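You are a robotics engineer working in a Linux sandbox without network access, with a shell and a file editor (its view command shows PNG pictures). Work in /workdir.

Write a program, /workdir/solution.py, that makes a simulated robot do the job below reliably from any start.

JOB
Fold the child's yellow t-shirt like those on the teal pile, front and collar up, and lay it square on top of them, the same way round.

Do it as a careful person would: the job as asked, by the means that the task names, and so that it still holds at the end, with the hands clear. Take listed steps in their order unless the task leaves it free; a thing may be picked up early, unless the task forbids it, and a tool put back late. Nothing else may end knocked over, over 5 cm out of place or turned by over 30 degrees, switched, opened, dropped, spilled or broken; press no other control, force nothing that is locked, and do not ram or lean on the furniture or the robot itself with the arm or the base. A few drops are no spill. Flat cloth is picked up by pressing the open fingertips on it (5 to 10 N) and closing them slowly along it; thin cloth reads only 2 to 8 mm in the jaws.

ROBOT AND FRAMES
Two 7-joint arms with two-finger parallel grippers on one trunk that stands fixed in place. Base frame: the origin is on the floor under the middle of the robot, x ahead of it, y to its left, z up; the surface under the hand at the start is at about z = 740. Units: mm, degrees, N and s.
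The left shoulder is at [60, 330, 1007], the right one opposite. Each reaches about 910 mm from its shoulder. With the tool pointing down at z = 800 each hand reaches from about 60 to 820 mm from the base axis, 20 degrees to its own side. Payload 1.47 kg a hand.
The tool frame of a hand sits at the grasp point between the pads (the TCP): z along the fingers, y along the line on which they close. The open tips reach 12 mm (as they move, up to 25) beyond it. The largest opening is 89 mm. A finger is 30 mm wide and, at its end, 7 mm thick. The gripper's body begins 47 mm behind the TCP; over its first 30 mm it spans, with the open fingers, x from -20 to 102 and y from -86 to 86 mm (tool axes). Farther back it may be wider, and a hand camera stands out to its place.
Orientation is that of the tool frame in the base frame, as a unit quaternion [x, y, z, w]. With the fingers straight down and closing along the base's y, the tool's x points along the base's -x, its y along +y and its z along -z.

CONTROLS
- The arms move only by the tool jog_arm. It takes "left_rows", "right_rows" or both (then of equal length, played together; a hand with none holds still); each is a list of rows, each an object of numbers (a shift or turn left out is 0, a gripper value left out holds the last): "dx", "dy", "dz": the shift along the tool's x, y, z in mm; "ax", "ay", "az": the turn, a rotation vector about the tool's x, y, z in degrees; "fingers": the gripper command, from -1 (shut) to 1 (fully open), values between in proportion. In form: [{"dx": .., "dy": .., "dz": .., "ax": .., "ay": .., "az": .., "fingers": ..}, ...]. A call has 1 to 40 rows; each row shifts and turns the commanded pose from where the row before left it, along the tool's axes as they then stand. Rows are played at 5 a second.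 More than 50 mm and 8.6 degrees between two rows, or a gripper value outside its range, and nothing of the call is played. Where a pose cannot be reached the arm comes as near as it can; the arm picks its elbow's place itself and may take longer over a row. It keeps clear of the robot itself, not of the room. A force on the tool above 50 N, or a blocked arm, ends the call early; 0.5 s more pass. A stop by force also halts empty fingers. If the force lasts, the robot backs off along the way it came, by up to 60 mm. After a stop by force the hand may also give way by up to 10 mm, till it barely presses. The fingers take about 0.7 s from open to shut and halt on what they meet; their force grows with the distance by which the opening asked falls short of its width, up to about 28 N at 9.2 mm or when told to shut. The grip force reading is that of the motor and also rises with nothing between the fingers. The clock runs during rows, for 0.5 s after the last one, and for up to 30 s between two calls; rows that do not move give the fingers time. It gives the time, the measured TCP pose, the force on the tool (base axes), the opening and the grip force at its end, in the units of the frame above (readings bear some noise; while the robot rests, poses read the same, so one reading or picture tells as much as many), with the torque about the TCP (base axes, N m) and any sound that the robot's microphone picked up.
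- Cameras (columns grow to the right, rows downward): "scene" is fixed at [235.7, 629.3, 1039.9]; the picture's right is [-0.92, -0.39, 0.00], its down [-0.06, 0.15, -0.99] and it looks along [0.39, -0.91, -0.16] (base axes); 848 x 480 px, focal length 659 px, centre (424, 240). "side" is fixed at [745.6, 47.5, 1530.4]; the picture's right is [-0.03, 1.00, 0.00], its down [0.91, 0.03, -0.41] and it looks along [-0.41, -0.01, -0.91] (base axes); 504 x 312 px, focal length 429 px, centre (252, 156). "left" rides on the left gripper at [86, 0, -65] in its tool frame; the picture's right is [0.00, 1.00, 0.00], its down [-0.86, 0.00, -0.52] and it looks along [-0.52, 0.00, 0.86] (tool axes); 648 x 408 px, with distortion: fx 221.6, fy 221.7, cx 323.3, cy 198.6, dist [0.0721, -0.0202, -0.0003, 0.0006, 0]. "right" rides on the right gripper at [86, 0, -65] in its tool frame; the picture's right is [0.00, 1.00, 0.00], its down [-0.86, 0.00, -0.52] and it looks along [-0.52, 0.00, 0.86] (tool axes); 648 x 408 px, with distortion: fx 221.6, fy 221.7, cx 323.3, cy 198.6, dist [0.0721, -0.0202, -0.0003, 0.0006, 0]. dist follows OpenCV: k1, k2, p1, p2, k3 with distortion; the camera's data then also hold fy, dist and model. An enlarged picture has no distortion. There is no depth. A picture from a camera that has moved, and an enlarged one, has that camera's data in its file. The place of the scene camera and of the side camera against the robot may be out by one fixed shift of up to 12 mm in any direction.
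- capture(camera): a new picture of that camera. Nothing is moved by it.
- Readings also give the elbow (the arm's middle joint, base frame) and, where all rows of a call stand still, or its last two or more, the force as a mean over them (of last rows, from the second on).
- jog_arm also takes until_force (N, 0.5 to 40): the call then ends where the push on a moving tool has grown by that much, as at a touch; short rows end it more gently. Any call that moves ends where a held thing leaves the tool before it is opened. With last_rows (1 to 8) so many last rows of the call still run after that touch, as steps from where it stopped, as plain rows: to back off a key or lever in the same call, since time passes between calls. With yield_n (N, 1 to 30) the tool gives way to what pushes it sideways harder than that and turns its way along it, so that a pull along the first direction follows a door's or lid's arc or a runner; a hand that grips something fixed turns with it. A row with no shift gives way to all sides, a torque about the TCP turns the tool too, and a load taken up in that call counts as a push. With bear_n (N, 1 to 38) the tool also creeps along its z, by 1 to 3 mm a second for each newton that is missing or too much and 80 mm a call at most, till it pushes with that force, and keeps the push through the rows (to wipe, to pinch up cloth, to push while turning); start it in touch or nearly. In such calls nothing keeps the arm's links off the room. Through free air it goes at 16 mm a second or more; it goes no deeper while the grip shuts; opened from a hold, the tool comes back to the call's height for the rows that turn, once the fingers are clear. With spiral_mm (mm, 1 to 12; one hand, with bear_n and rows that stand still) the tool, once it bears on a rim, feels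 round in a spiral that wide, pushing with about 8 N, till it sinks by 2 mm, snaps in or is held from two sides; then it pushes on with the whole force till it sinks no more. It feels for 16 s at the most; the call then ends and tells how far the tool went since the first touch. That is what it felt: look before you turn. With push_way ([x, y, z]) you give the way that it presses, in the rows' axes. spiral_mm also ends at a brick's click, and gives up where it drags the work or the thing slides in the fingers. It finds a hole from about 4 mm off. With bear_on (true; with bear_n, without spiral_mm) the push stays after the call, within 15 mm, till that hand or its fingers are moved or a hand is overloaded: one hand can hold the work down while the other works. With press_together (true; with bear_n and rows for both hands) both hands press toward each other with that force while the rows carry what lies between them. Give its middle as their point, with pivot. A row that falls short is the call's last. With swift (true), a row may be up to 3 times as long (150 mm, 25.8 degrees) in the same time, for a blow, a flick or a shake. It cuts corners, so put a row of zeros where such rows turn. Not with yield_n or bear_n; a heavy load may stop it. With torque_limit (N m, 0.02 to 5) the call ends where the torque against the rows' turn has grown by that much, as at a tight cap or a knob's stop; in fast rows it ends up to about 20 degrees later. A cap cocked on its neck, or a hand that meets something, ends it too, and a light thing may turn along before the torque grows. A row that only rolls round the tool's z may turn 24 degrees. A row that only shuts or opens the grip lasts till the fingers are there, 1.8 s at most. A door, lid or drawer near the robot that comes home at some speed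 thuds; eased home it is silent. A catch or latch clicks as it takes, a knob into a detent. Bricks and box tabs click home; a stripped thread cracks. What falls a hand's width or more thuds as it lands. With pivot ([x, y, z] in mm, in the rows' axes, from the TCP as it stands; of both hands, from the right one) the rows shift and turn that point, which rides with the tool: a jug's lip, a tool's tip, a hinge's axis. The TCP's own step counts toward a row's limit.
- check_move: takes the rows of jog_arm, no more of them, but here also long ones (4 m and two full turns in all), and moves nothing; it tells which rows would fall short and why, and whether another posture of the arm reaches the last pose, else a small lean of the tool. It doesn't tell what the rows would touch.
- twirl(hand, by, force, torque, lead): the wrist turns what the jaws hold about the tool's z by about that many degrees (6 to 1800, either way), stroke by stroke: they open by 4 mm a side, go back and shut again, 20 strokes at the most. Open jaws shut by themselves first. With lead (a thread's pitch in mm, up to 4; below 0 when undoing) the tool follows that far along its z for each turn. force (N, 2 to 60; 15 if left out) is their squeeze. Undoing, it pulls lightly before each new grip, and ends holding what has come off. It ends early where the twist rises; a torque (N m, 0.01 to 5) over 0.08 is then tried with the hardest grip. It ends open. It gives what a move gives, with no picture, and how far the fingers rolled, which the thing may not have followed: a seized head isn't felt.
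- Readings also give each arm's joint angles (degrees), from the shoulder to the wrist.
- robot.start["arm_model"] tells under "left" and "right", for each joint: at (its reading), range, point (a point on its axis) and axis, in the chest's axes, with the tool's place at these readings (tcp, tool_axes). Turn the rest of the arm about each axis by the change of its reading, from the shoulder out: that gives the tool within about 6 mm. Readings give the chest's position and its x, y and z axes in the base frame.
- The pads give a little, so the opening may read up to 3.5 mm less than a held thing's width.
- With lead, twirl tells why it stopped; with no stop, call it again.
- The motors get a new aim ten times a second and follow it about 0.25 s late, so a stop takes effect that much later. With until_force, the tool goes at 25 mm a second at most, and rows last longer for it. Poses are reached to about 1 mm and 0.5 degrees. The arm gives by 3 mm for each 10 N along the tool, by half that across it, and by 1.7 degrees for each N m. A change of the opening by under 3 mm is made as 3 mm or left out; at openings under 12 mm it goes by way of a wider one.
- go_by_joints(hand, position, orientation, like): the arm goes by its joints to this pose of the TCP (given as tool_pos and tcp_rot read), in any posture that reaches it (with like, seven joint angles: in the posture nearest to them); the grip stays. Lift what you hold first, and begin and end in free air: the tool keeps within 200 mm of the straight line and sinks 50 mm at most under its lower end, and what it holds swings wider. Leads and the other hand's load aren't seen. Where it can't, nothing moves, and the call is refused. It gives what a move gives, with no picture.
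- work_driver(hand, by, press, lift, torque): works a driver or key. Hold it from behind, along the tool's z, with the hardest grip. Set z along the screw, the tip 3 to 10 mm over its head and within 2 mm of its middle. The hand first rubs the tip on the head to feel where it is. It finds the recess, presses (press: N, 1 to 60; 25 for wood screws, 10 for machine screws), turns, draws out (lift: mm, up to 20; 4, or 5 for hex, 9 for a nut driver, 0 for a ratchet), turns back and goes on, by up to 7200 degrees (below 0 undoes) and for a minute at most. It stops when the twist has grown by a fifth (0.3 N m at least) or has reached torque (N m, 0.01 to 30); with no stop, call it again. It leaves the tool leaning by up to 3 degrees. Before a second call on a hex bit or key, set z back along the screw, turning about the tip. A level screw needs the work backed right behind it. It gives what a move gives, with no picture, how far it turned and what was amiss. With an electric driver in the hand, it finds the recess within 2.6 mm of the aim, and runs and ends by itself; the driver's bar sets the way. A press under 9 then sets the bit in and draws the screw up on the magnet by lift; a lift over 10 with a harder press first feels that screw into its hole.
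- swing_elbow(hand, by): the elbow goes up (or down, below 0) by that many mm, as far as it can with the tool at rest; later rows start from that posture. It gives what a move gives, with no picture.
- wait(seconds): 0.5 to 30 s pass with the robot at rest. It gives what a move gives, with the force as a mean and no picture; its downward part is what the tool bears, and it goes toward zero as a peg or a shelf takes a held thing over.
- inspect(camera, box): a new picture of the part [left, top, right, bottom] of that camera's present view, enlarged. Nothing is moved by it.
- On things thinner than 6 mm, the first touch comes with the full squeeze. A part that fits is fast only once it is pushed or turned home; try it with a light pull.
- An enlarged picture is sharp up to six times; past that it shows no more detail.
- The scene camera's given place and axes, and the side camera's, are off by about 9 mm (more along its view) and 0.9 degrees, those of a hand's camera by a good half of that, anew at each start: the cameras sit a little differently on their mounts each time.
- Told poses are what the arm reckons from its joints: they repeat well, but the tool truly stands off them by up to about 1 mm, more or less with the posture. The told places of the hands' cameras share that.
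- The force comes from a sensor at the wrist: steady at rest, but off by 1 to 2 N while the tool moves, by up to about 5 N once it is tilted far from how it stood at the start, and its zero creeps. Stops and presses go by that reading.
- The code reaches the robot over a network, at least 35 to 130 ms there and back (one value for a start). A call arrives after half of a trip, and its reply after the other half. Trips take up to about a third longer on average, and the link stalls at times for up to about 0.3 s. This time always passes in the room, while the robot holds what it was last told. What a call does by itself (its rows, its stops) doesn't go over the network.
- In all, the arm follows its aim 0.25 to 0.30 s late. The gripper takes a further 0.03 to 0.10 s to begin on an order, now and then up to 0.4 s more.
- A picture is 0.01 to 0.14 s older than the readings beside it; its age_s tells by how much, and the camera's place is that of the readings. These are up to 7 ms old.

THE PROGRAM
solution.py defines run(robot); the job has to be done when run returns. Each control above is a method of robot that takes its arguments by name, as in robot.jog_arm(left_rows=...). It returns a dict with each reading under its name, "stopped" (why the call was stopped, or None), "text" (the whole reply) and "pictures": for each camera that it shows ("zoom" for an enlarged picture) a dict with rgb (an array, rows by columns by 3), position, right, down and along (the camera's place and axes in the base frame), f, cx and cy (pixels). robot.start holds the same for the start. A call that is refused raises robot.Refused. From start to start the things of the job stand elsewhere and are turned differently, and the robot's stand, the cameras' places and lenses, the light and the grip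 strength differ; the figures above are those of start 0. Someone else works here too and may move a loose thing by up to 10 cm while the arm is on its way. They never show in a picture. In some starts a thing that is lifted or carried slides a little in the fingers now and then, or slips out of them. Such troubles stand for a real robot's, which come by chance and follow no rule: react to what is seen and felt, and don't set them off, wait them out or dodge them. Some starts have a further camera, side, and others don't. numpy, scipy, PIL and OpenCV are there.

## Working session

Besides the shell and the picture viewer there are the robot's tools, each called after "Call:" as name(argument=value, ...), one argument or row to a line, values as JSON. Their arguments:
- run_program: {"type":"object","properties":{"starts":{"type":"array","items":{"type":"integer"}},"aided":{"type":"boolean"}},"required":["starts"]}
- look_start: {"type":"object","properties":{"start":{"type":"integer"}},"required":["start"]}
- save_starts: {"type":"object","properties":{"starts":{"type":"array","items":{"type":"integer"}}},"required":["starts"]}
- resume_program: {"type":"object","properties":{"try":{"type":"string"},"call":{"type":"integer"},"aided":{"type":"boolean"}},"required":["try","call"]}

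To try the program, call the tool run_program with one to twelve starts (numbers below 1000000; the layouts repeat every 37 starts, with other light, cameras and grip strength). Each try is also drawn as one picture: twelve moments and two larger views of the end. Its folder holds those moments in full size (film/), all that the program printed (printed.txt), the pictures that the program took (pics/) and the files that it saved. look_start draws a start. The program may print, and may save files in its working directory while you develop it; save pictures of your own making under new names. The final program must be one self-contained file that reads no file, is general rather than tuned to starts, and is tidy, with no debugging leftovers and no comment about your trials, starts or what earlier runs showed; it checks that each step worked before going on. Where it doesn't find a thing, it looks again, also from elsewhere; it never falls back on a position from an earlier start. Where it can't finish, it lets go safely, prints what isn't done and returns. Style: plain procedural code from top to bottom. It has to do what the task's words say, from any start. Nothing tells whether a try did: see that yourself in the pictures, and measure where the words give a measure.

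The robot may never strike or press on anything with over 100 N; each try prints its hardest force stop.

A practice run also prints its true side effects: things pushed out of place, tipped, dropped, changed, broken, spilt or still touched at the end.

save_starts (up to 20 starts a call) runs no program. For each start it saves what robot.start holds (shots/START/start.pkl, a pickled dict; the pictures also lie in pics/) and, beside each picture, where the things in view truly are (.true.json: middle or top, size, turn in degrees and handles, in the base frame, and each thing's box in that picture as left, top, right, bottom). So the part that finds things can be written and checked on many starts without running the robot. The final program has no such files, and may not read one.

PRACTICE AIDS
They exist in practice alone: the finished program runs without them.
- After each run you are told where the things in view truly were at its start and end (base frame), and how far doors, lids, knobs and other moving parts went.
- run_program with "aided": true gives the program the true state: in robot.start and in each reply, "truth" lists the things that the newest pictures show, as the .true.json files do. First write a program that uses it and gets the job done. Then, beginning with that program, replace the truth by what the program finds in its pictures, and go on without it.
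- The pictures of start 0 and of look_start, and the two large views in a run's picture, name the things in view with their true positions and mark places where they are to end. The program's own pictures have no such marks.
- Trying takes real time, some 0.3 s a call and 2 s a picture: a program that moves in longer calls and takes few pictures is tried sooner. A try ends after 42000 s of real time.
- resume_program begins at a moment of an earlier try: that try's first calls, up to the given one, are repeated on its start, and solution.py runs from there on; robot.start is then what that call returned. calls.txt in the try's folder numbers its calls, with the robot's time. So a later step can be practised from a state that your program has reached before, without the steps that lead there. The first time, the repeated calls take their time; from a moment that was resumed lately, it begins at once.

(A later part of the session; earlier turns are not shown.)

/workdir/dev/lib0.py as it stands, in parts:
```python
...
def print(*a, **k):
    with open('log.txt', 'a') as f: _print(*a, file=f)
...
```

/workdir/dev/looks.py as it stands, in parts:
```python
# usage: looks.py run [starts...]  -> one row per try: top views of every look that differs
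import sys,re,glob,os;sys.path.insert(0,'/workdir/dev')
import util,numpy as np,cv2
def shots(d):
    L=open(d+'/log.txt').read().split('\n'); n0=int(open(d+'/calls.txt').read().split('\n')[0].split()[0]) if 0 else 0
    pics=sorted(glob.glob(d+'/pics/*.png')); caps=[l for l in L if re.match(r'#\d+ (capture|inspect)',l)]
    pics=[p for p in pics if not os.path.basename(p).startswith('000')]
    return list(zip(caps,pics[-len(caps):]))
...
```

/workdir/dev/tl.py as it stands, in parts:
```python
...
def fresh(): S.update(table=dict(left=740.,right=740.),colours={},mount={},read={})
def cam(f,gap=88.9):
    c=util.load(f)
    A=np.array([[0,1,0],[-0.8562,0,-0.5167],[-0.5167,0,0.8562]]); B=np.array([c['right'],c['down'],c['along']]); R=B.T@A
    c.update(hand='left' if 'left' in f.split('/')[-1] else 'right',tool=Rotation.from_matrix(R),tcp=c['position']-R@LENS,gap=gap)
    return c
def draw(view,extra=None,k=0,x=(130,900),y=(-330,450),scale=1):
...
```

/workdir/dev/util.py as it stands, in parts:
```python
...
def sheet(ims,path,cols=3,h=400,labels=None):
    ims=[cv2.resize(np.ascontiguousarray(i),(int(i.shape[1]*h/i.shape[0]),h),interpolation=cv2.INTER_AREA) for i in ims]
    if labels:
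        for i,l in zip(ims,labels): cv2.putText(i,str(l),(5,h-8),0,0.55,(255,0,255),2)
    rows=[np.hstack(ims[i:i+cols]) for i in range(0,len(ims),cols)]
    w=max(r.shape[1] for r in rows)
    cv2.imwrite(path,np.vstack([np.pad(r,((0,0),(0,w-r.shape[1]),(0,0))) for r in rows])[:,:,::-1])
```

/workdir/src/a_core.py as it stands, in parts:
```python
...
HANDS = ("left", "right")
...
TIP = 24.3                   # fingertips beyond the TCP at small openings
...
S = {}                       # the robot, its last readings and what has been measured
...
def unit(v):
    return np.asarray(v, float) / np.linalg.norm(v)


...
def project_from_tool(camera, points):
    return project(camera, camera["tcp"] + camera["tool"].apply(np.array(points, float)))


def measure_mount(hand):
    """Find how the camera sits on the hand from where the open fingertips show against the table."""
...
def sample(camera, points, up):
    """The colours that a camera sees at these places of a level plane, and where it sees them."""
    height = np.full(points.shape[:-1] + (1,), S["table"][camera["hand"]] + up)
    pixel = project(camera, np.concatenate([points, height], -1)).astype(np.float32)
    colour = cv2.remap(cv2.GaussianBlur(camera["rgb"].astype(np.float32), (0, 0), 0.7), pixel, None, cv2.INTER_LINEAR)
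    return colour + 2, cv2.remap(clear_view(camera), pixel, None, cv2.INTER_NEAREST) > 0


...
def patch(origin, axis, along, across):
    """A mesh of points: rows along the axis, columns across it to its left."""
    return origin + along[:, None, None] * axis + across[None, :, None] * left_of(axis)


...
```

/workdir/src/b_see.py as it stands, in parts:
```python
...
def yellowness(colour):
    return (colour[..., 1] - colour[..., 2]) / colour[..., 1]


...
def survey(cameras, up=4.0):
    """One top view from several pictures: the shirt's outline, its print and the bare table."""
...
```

View /workdir/view/a.png

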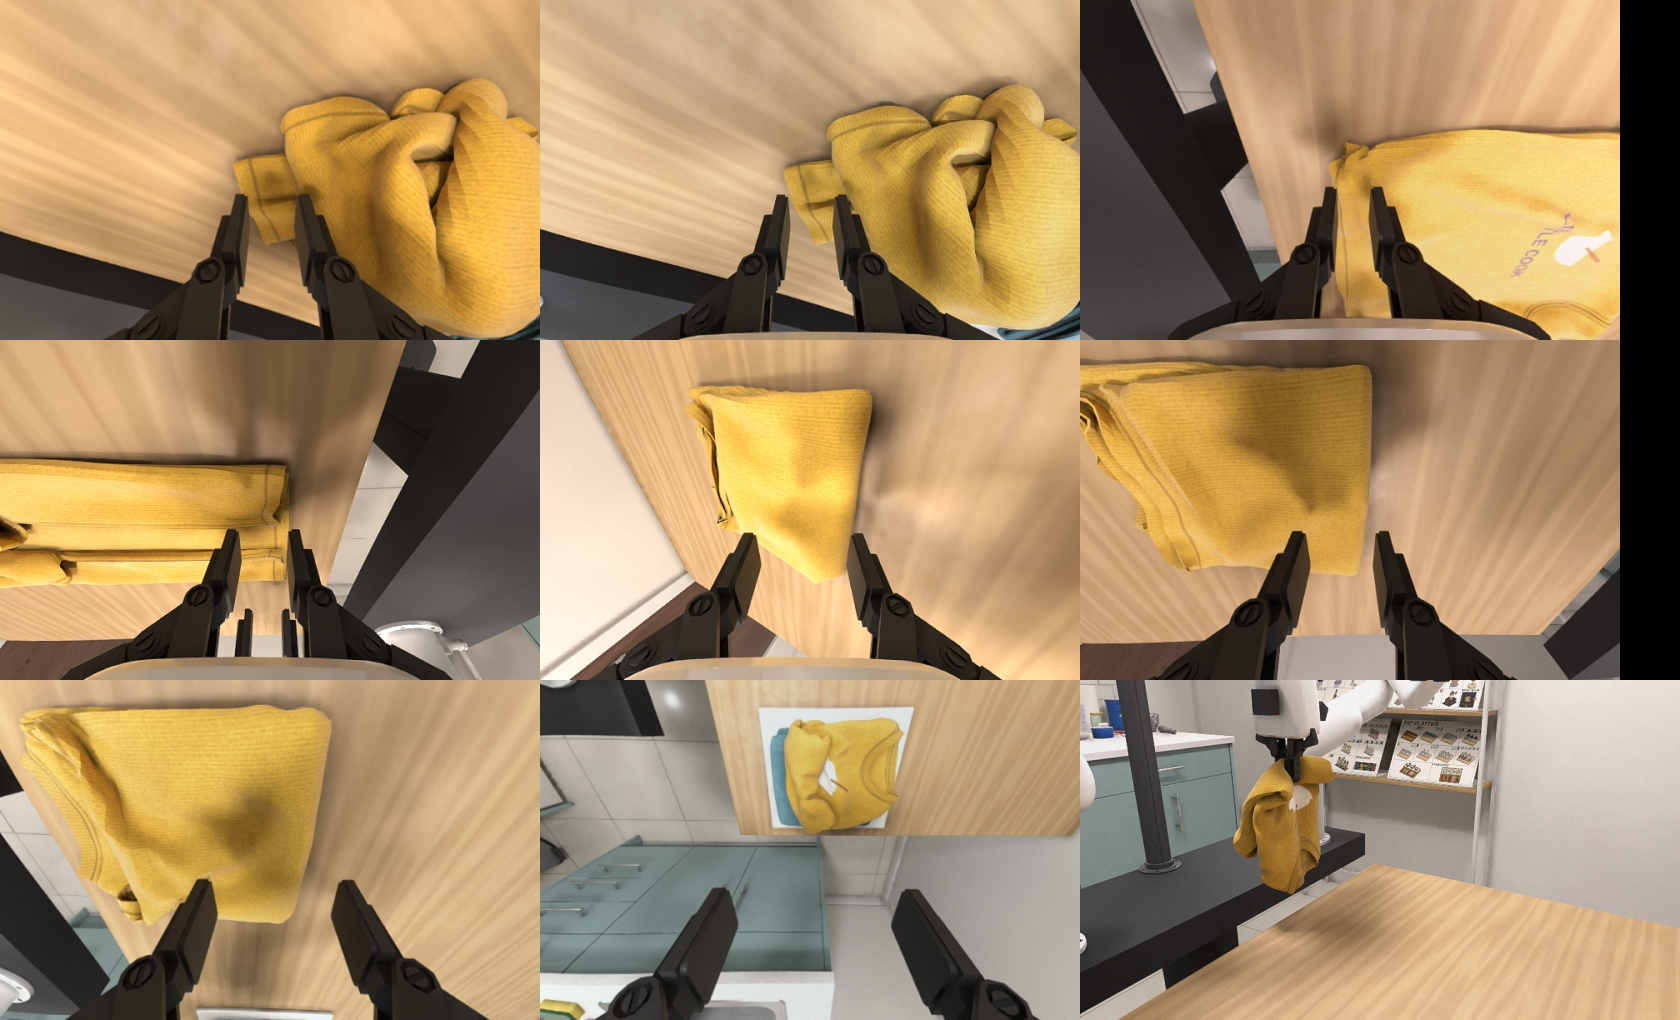

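```bash
cd /workdir; cat > dev/t2.py <<'E'
import sys;sys.path.insert(0,'/workdir/dev')
from tl import *
import looks
fresh()
ims=[];labs=[]
def feats(c):
    r,g,b=c[...,0],c[...,1],c[...,2]
    return (g-b)/g,(2*g-r-b)/g,(1.6*g-0.6*r-b)/g
for s in (4,10,20,33,6,25,1,16):
    L=[(l,f) for l,f in looks.shots(f'/workdir/runs/009_start{s}') if "'pinch'" in l]
    for l,f in [L[0],L[1],L[-1]]:
        c=cam(f,float(l.split()[-1])); tip=c['tcp']+c['tool'].apply([0,0,TIP]); ax=unit(c['tool'].apply([0,1,0])[:2])
        sc=np.arange(-70.,71); col,seen=sample(c,patch(tip[:2],ax,sc,sc),3)
        row=[col.clip(0,255).astype(np.uint8)]
        for F in feats(col)[:2]:
            lo,hi=np.percentile(F[seen],[5,95])
            row.append(cv2.applyColorMap((((F-lo)/(hi-lo)).clip(0,1)*255*seen).astype(np.uint8),cv2.COLORMAP_VIRIDIS)[...,::-1])
        ims.append(np.hstack(row)); labs.append(f'{s} {lo:.2f} {hi:.2f}')
util.sheet(ims,'/workdir/view/a.png',4,135,labs)
E
python dev/t2.py
```

```text
(no output)
```

View /workdir/view/a.png

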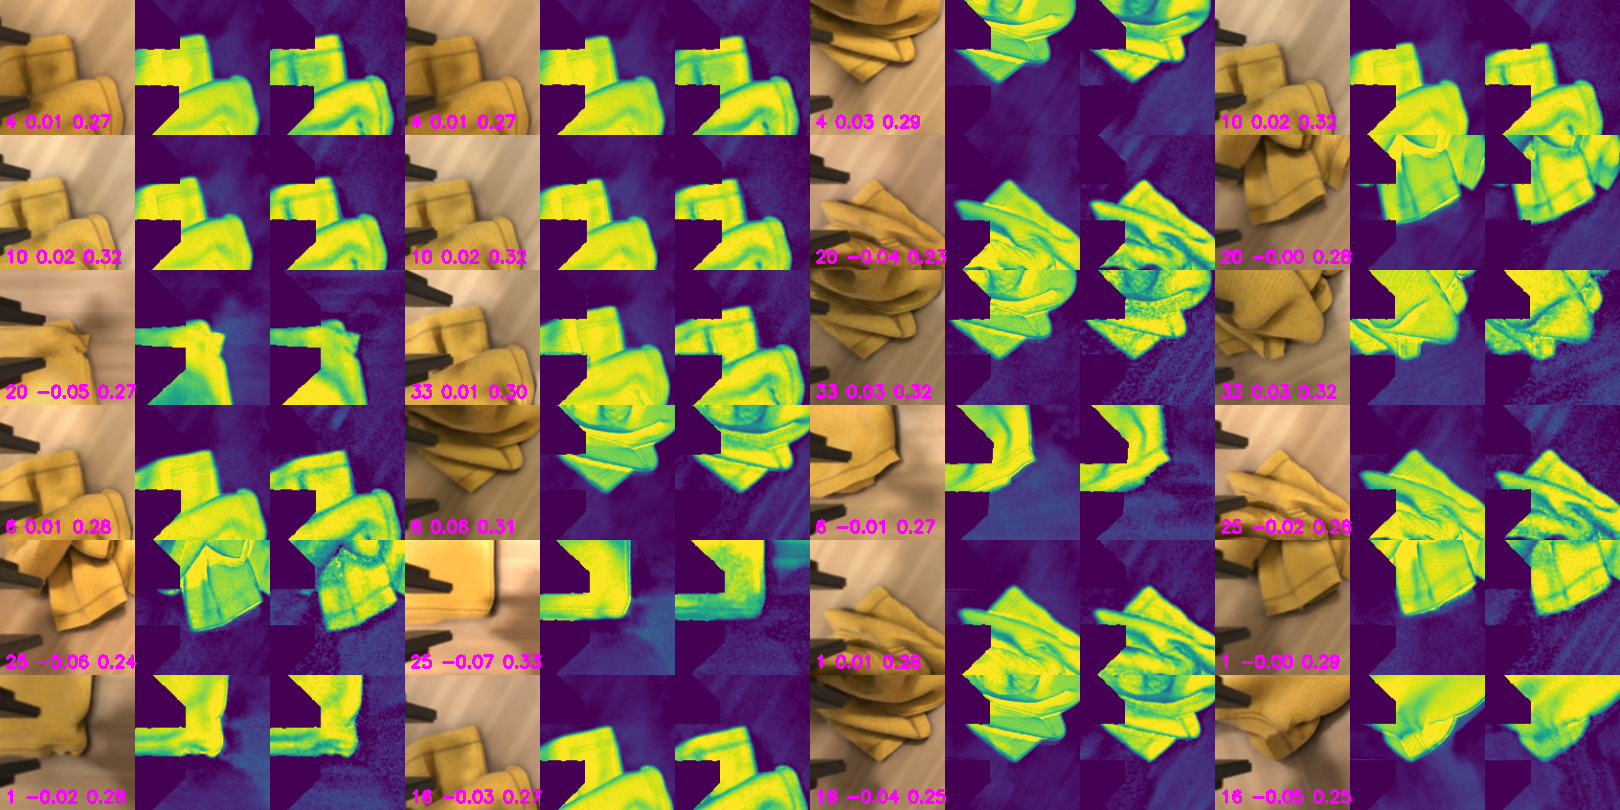

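```bash
cd /workdir; cat > dev/t3.py <<'E'
import sys;sys.path.insert(0,'/workdir/dev')
from tl import *
import looks
ims=[];labs=[]
for s,ns in ((4,(20,32)),(10,(20,)),(0,(41,52)),(25,(41,52)),(20,(32,)),(1,(62,)),(16,(41,)),(8,(32,43))):
    fresh()
    L={int(l.split()[0][1:]):f for l,f in looks.shots(f'/workdir/runs/009_start{s}')}
    for n in ns:
        v=survey([cam(L[n]),cam(L[n+1])])
        print(s,n,{k:np.round(x,2) for k,x in S['colours'].items()},v['motif'].sum(),v['letters'].sum())
        c,seen=v['views'][0]; y=yellowness(c)
        ims.append(np.hstack([draw(v,x=(250,800),y=(-270,270)),cv2.applyColorMap(((y/0.8).clip(0,1)*255*seen).astype(np.uint8),cv2.COLORMAP_TURBO)[75:350,295:565][::-1,::-1,::-1]])); labs.append(f'{s}:{n}')
util.sheet(ims,'/workdir/view/a.png',3,275,labs)
E
python dev/t3.py
```

```text
4 20 {'left': array([0.29, 0.61], dtype=float32), 'right': array([0.29, 0.6 ], dtype=float32)} 0 0
4 32 {'left': array([0.29, 0.6 ], dtype=float32), 'right': array([0.29, 0.6 ], dtype=float32)} 0 0
10 20 {'left': array([0.23, 0.55], dtype=float32), 'right': array([0.2 , 0.53], dtype=float32)} 0 0
0 41 {'left': array([0.25, 0.53], dtype=float32), 'right': array([0.26, 0.54], dtype=float32)} 0 0
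0 52 {'left': array([0.25, 0.54], dtype=float32), 'right': array([0.27, 0.55], dtype=float32)} 0 56
25 41 {'left': array([0.26, 0.48], dtype=float32), 'right': array([0.27, 0.5 ], dtype=float32)} 0 0
25 52 {'left': array([0.27, 0.51], dtype=float32), 'right': array([0.28, 0.53], dtype=float32)} 0 51
20 32 {'left': array([0.24, 0.5 ], dtype=float32), 'right': array([0.24, 0.5 ], dtype=float32)} 0 0
1 62 {'left': array([0.27, 0.53], dtype=float32), 'right': array([0.26, 0.54], dtype=float32)} 0 7
16 41 {'left': array([0.22, 0.54], dtype=float32), 'right': array([0.23, 0.56], dtype=float32)} 0 0
8 32 {'left': array([0.29, 0.57], dtype=float32), 'right': array([0.26, 0.56], dtype=float32)} 0 0
8 43 {'left': array([0.3 , 0.58], dtype=float32), 'right': array([0.28, 0.57], dtype=float32)} 0 0
```

View /workdir/view/a.png

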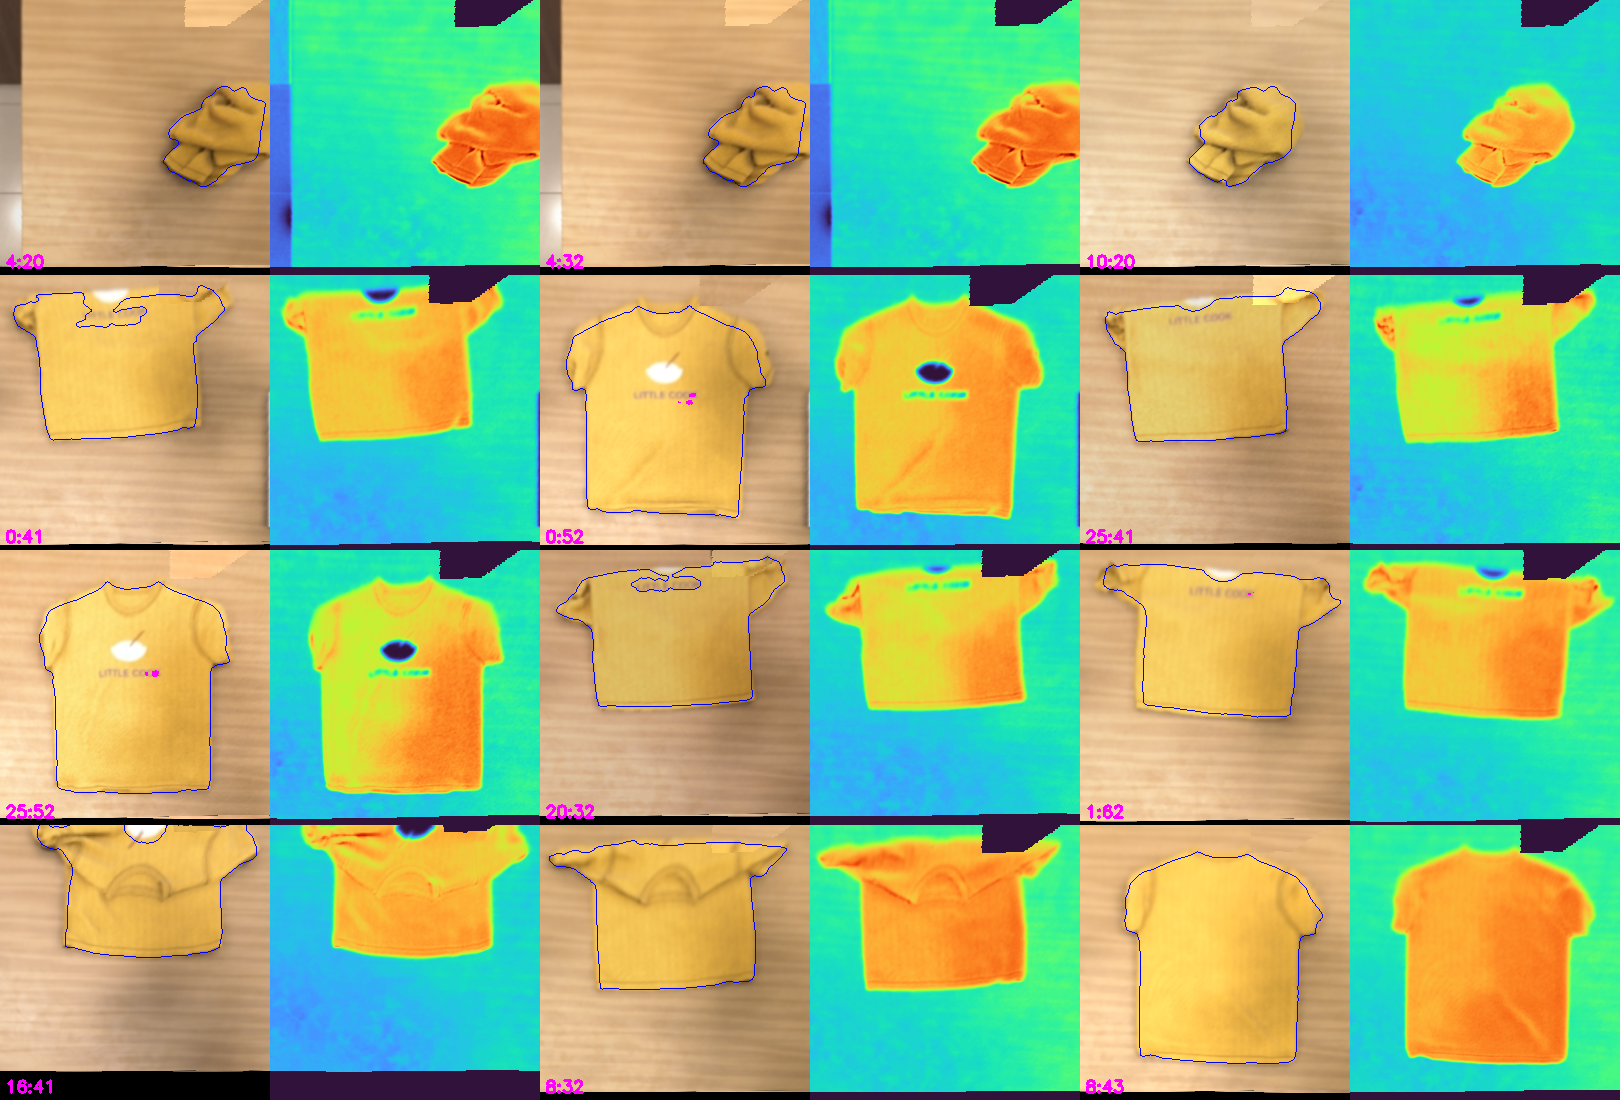

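```bash
cd /workdir; cat > dev/t4.py <<'E'
import sys;sys.path.insert(0,'/workdir/dev')
from tl import *
import looks
np.set_printoptions(precision=2,suppress=True,linewidth=200)
for s in (4,10,20,0,33,8,25):
    fresh()
    L=looks.shots(f'/workdir/runs/009_start{s}')
    for hand in HANDS:
        f=[f for l,f in L if f"{hand} ['shoot', 'measure_mount']" in l][0]
        c=cam(f); S['mount'][hand]=(np.zeros(3),np.zeros(3))
        shoot=lambda h:c
        import tl; tl.shoot=shoot
        print(s,hand,measure_mount(hand),S['mount'][hand])
    survey([cam(f) for l,f in L if "'look'" in l][:2])
    l,f=[(l,f) for l,f in L if "'pinch'" in l][0]
    c=cam(f,30); tip=c['tcp']+c['tool'].apply([0,0,TIP]); ax=unit(c['tool'].apply([0,1,0])[:2])
    col,seen=sample(c,patch(tip[:2],ax,np.arange(-50.,51,5),np.arange(-10.,11)),3)
    if s in(4,10): print(yellowness(col).mean(1),S['colours'],seen.mean(1))
E
python dev/t4.py; grep -E "snap|shake_out" runs/009_start4/log.txt | head -5 | cut -c1-200
```

```text
4 left True (array([ 0.44, -1.7 ,  1.89]), array([-0.,  0.,  0.]))
4 right True (array([-9.5 ,  7.21, 13.92]), array([ 0.04, -0.  , -0.04]))
[0.28 0.27 0.27 0.31 0.5  0.53 0.53 0.56 0.58 0.59 0.6  0.61 0.61 0.6  0.56 0.6  0.63 0.63 0.63 0.63 0.62] {'left': (np.float32(0.2955354), np.float32(0.6000137)), 'right': (np.float32(0.2897837), np.float32(0.58908117))} [1. 1. 1. 1. 1. 1. 1. 1. 1. 1. 1. 1. 1. 1. 1. 1. 1. 1. 1. 1. 1.]
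10 left True (array([-10.08,   8.58,  10.79]), array([ 0.02, -0.  , -0.02]))
10 right True (array([-7.98,  6.6 , 16.21]), array([ 0.01, -0.  , -0.02]))
[0.22 0.22 0.22 0.21 0.21 0.29 0.37 0.39 0.41 0.44 0.46 0.46 0.48 0.5  0.52 0.5  0.56 0.58 0.58 0.58 0.57] {'left': (np.float32(0.23274197), np.float32(0.54936975)), 'right': (np.float32(0.20330374), np.float32(0.52393675))} [1. 1. 1. 1. 1. 1. 1. 1. 1. 1. 1. 1. 1. 1. 1. 1. 1. 1. 1. 1. 1.]
20 left True (array([ 0.63, -2.77, -4.86]), array([-0.,  0.,  0.]))
20 right True (array([0.87, 1.65, 4.08]), array([ 0.01, -0.  , -0.01]))
0 left True (array([ 9.97, -0.04, -0.85]), array([-0.,  0.,  0.]))
0 right True (array([-2.09, -1.25, -0.44]), array([ 0., -0., -0.]))
33 left True (array([-4.68,  4.58, -3.56]), array([-0.,  0.,  0.]))
33 right True (array([-9.83,  6.53, 15.49]), array([ 0.04, -0.  , -0.04]))
8 left True (array([ 4.78,  0.16, -4.53]), array([ 0., -0., -0.]))
8 right True (array([-10.09,  11.79,   6.67]), array([ 0.03, -0.  , -0.03]))
25 left True (array([ 4.05,  0.08, -3.03]), array([ 0.01, -0.  , -0.01]))
25 right True (array([ 0.25, -2.35, -7.25]), array([ 0., -0., -0.]))
#22 t=35.3 jog_arm ['pinch', 'shake_out'] L [482.3, -78.0, 827.2] w29.9 F[-0.2, 0.2, 0.1] R [589.1, -246.7, 826.6] w29.9 F[0.2, 0.0, -0.1] 
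snap left None 18.0
#28 t=50.8 jog_arm ['pinch', 'shake_out'] L [481.9, -76.5, 826.9] w29.6 F[0.1, 0.1, 0.1] R [586.5, -245.2, 826.2] w29.9 F[0.2, 0.2, 0.0] 
snap left None 18.0
#34 t=63.6 jog_arm ['pinch', 'shake_out'] L [481.4, -76.5, 826.3] w29.6 F[0.0, -0.2, 0.3] R [585.7, -247.7, 825.8] w29.6 F[0.1, -0.1, 0.0] 
```

```bash
cd /workdir; cat > dev/t5.py <<'E'
import sys;sys.path.insert(0,'/workdir/dev')
from tl import *
import looks
ims=[];labs=[]
for s,hand in ((4,'right'),(10,'left'),(10,'right'),(33,'right'),(8,'right'),(0,'left'),(0,'right'),(20,'left')):
    L=looks.shots(f'/workdir/runs/009_start{s}')
    c=cam([f for l,f in L if f"{hand} ['shoot', 'measure_mount']" in l][0])
    im=cv2.resize(c['rgb'][190:330,160:490],None,fx=2.4,fy=2.4,interpolation=cv2.INTER_CUBIC)
    for p in project_from_tool(c,[[15, side * (c["gap"] / 2 + 4.2), 9.9] for side in (-1, 1)]): cv2.circle(im,tuple(((p+0.5-[160,190])*2.4).astype(int).tolist()),2,(255,0,0),-1)
    ims.append(im);labs.append(f'{s} {hand}')
util.sheet(ims,'/workdir/view/a.png',2,300,labs)
E
python dev/t5.py
```

```text
(no output)
```

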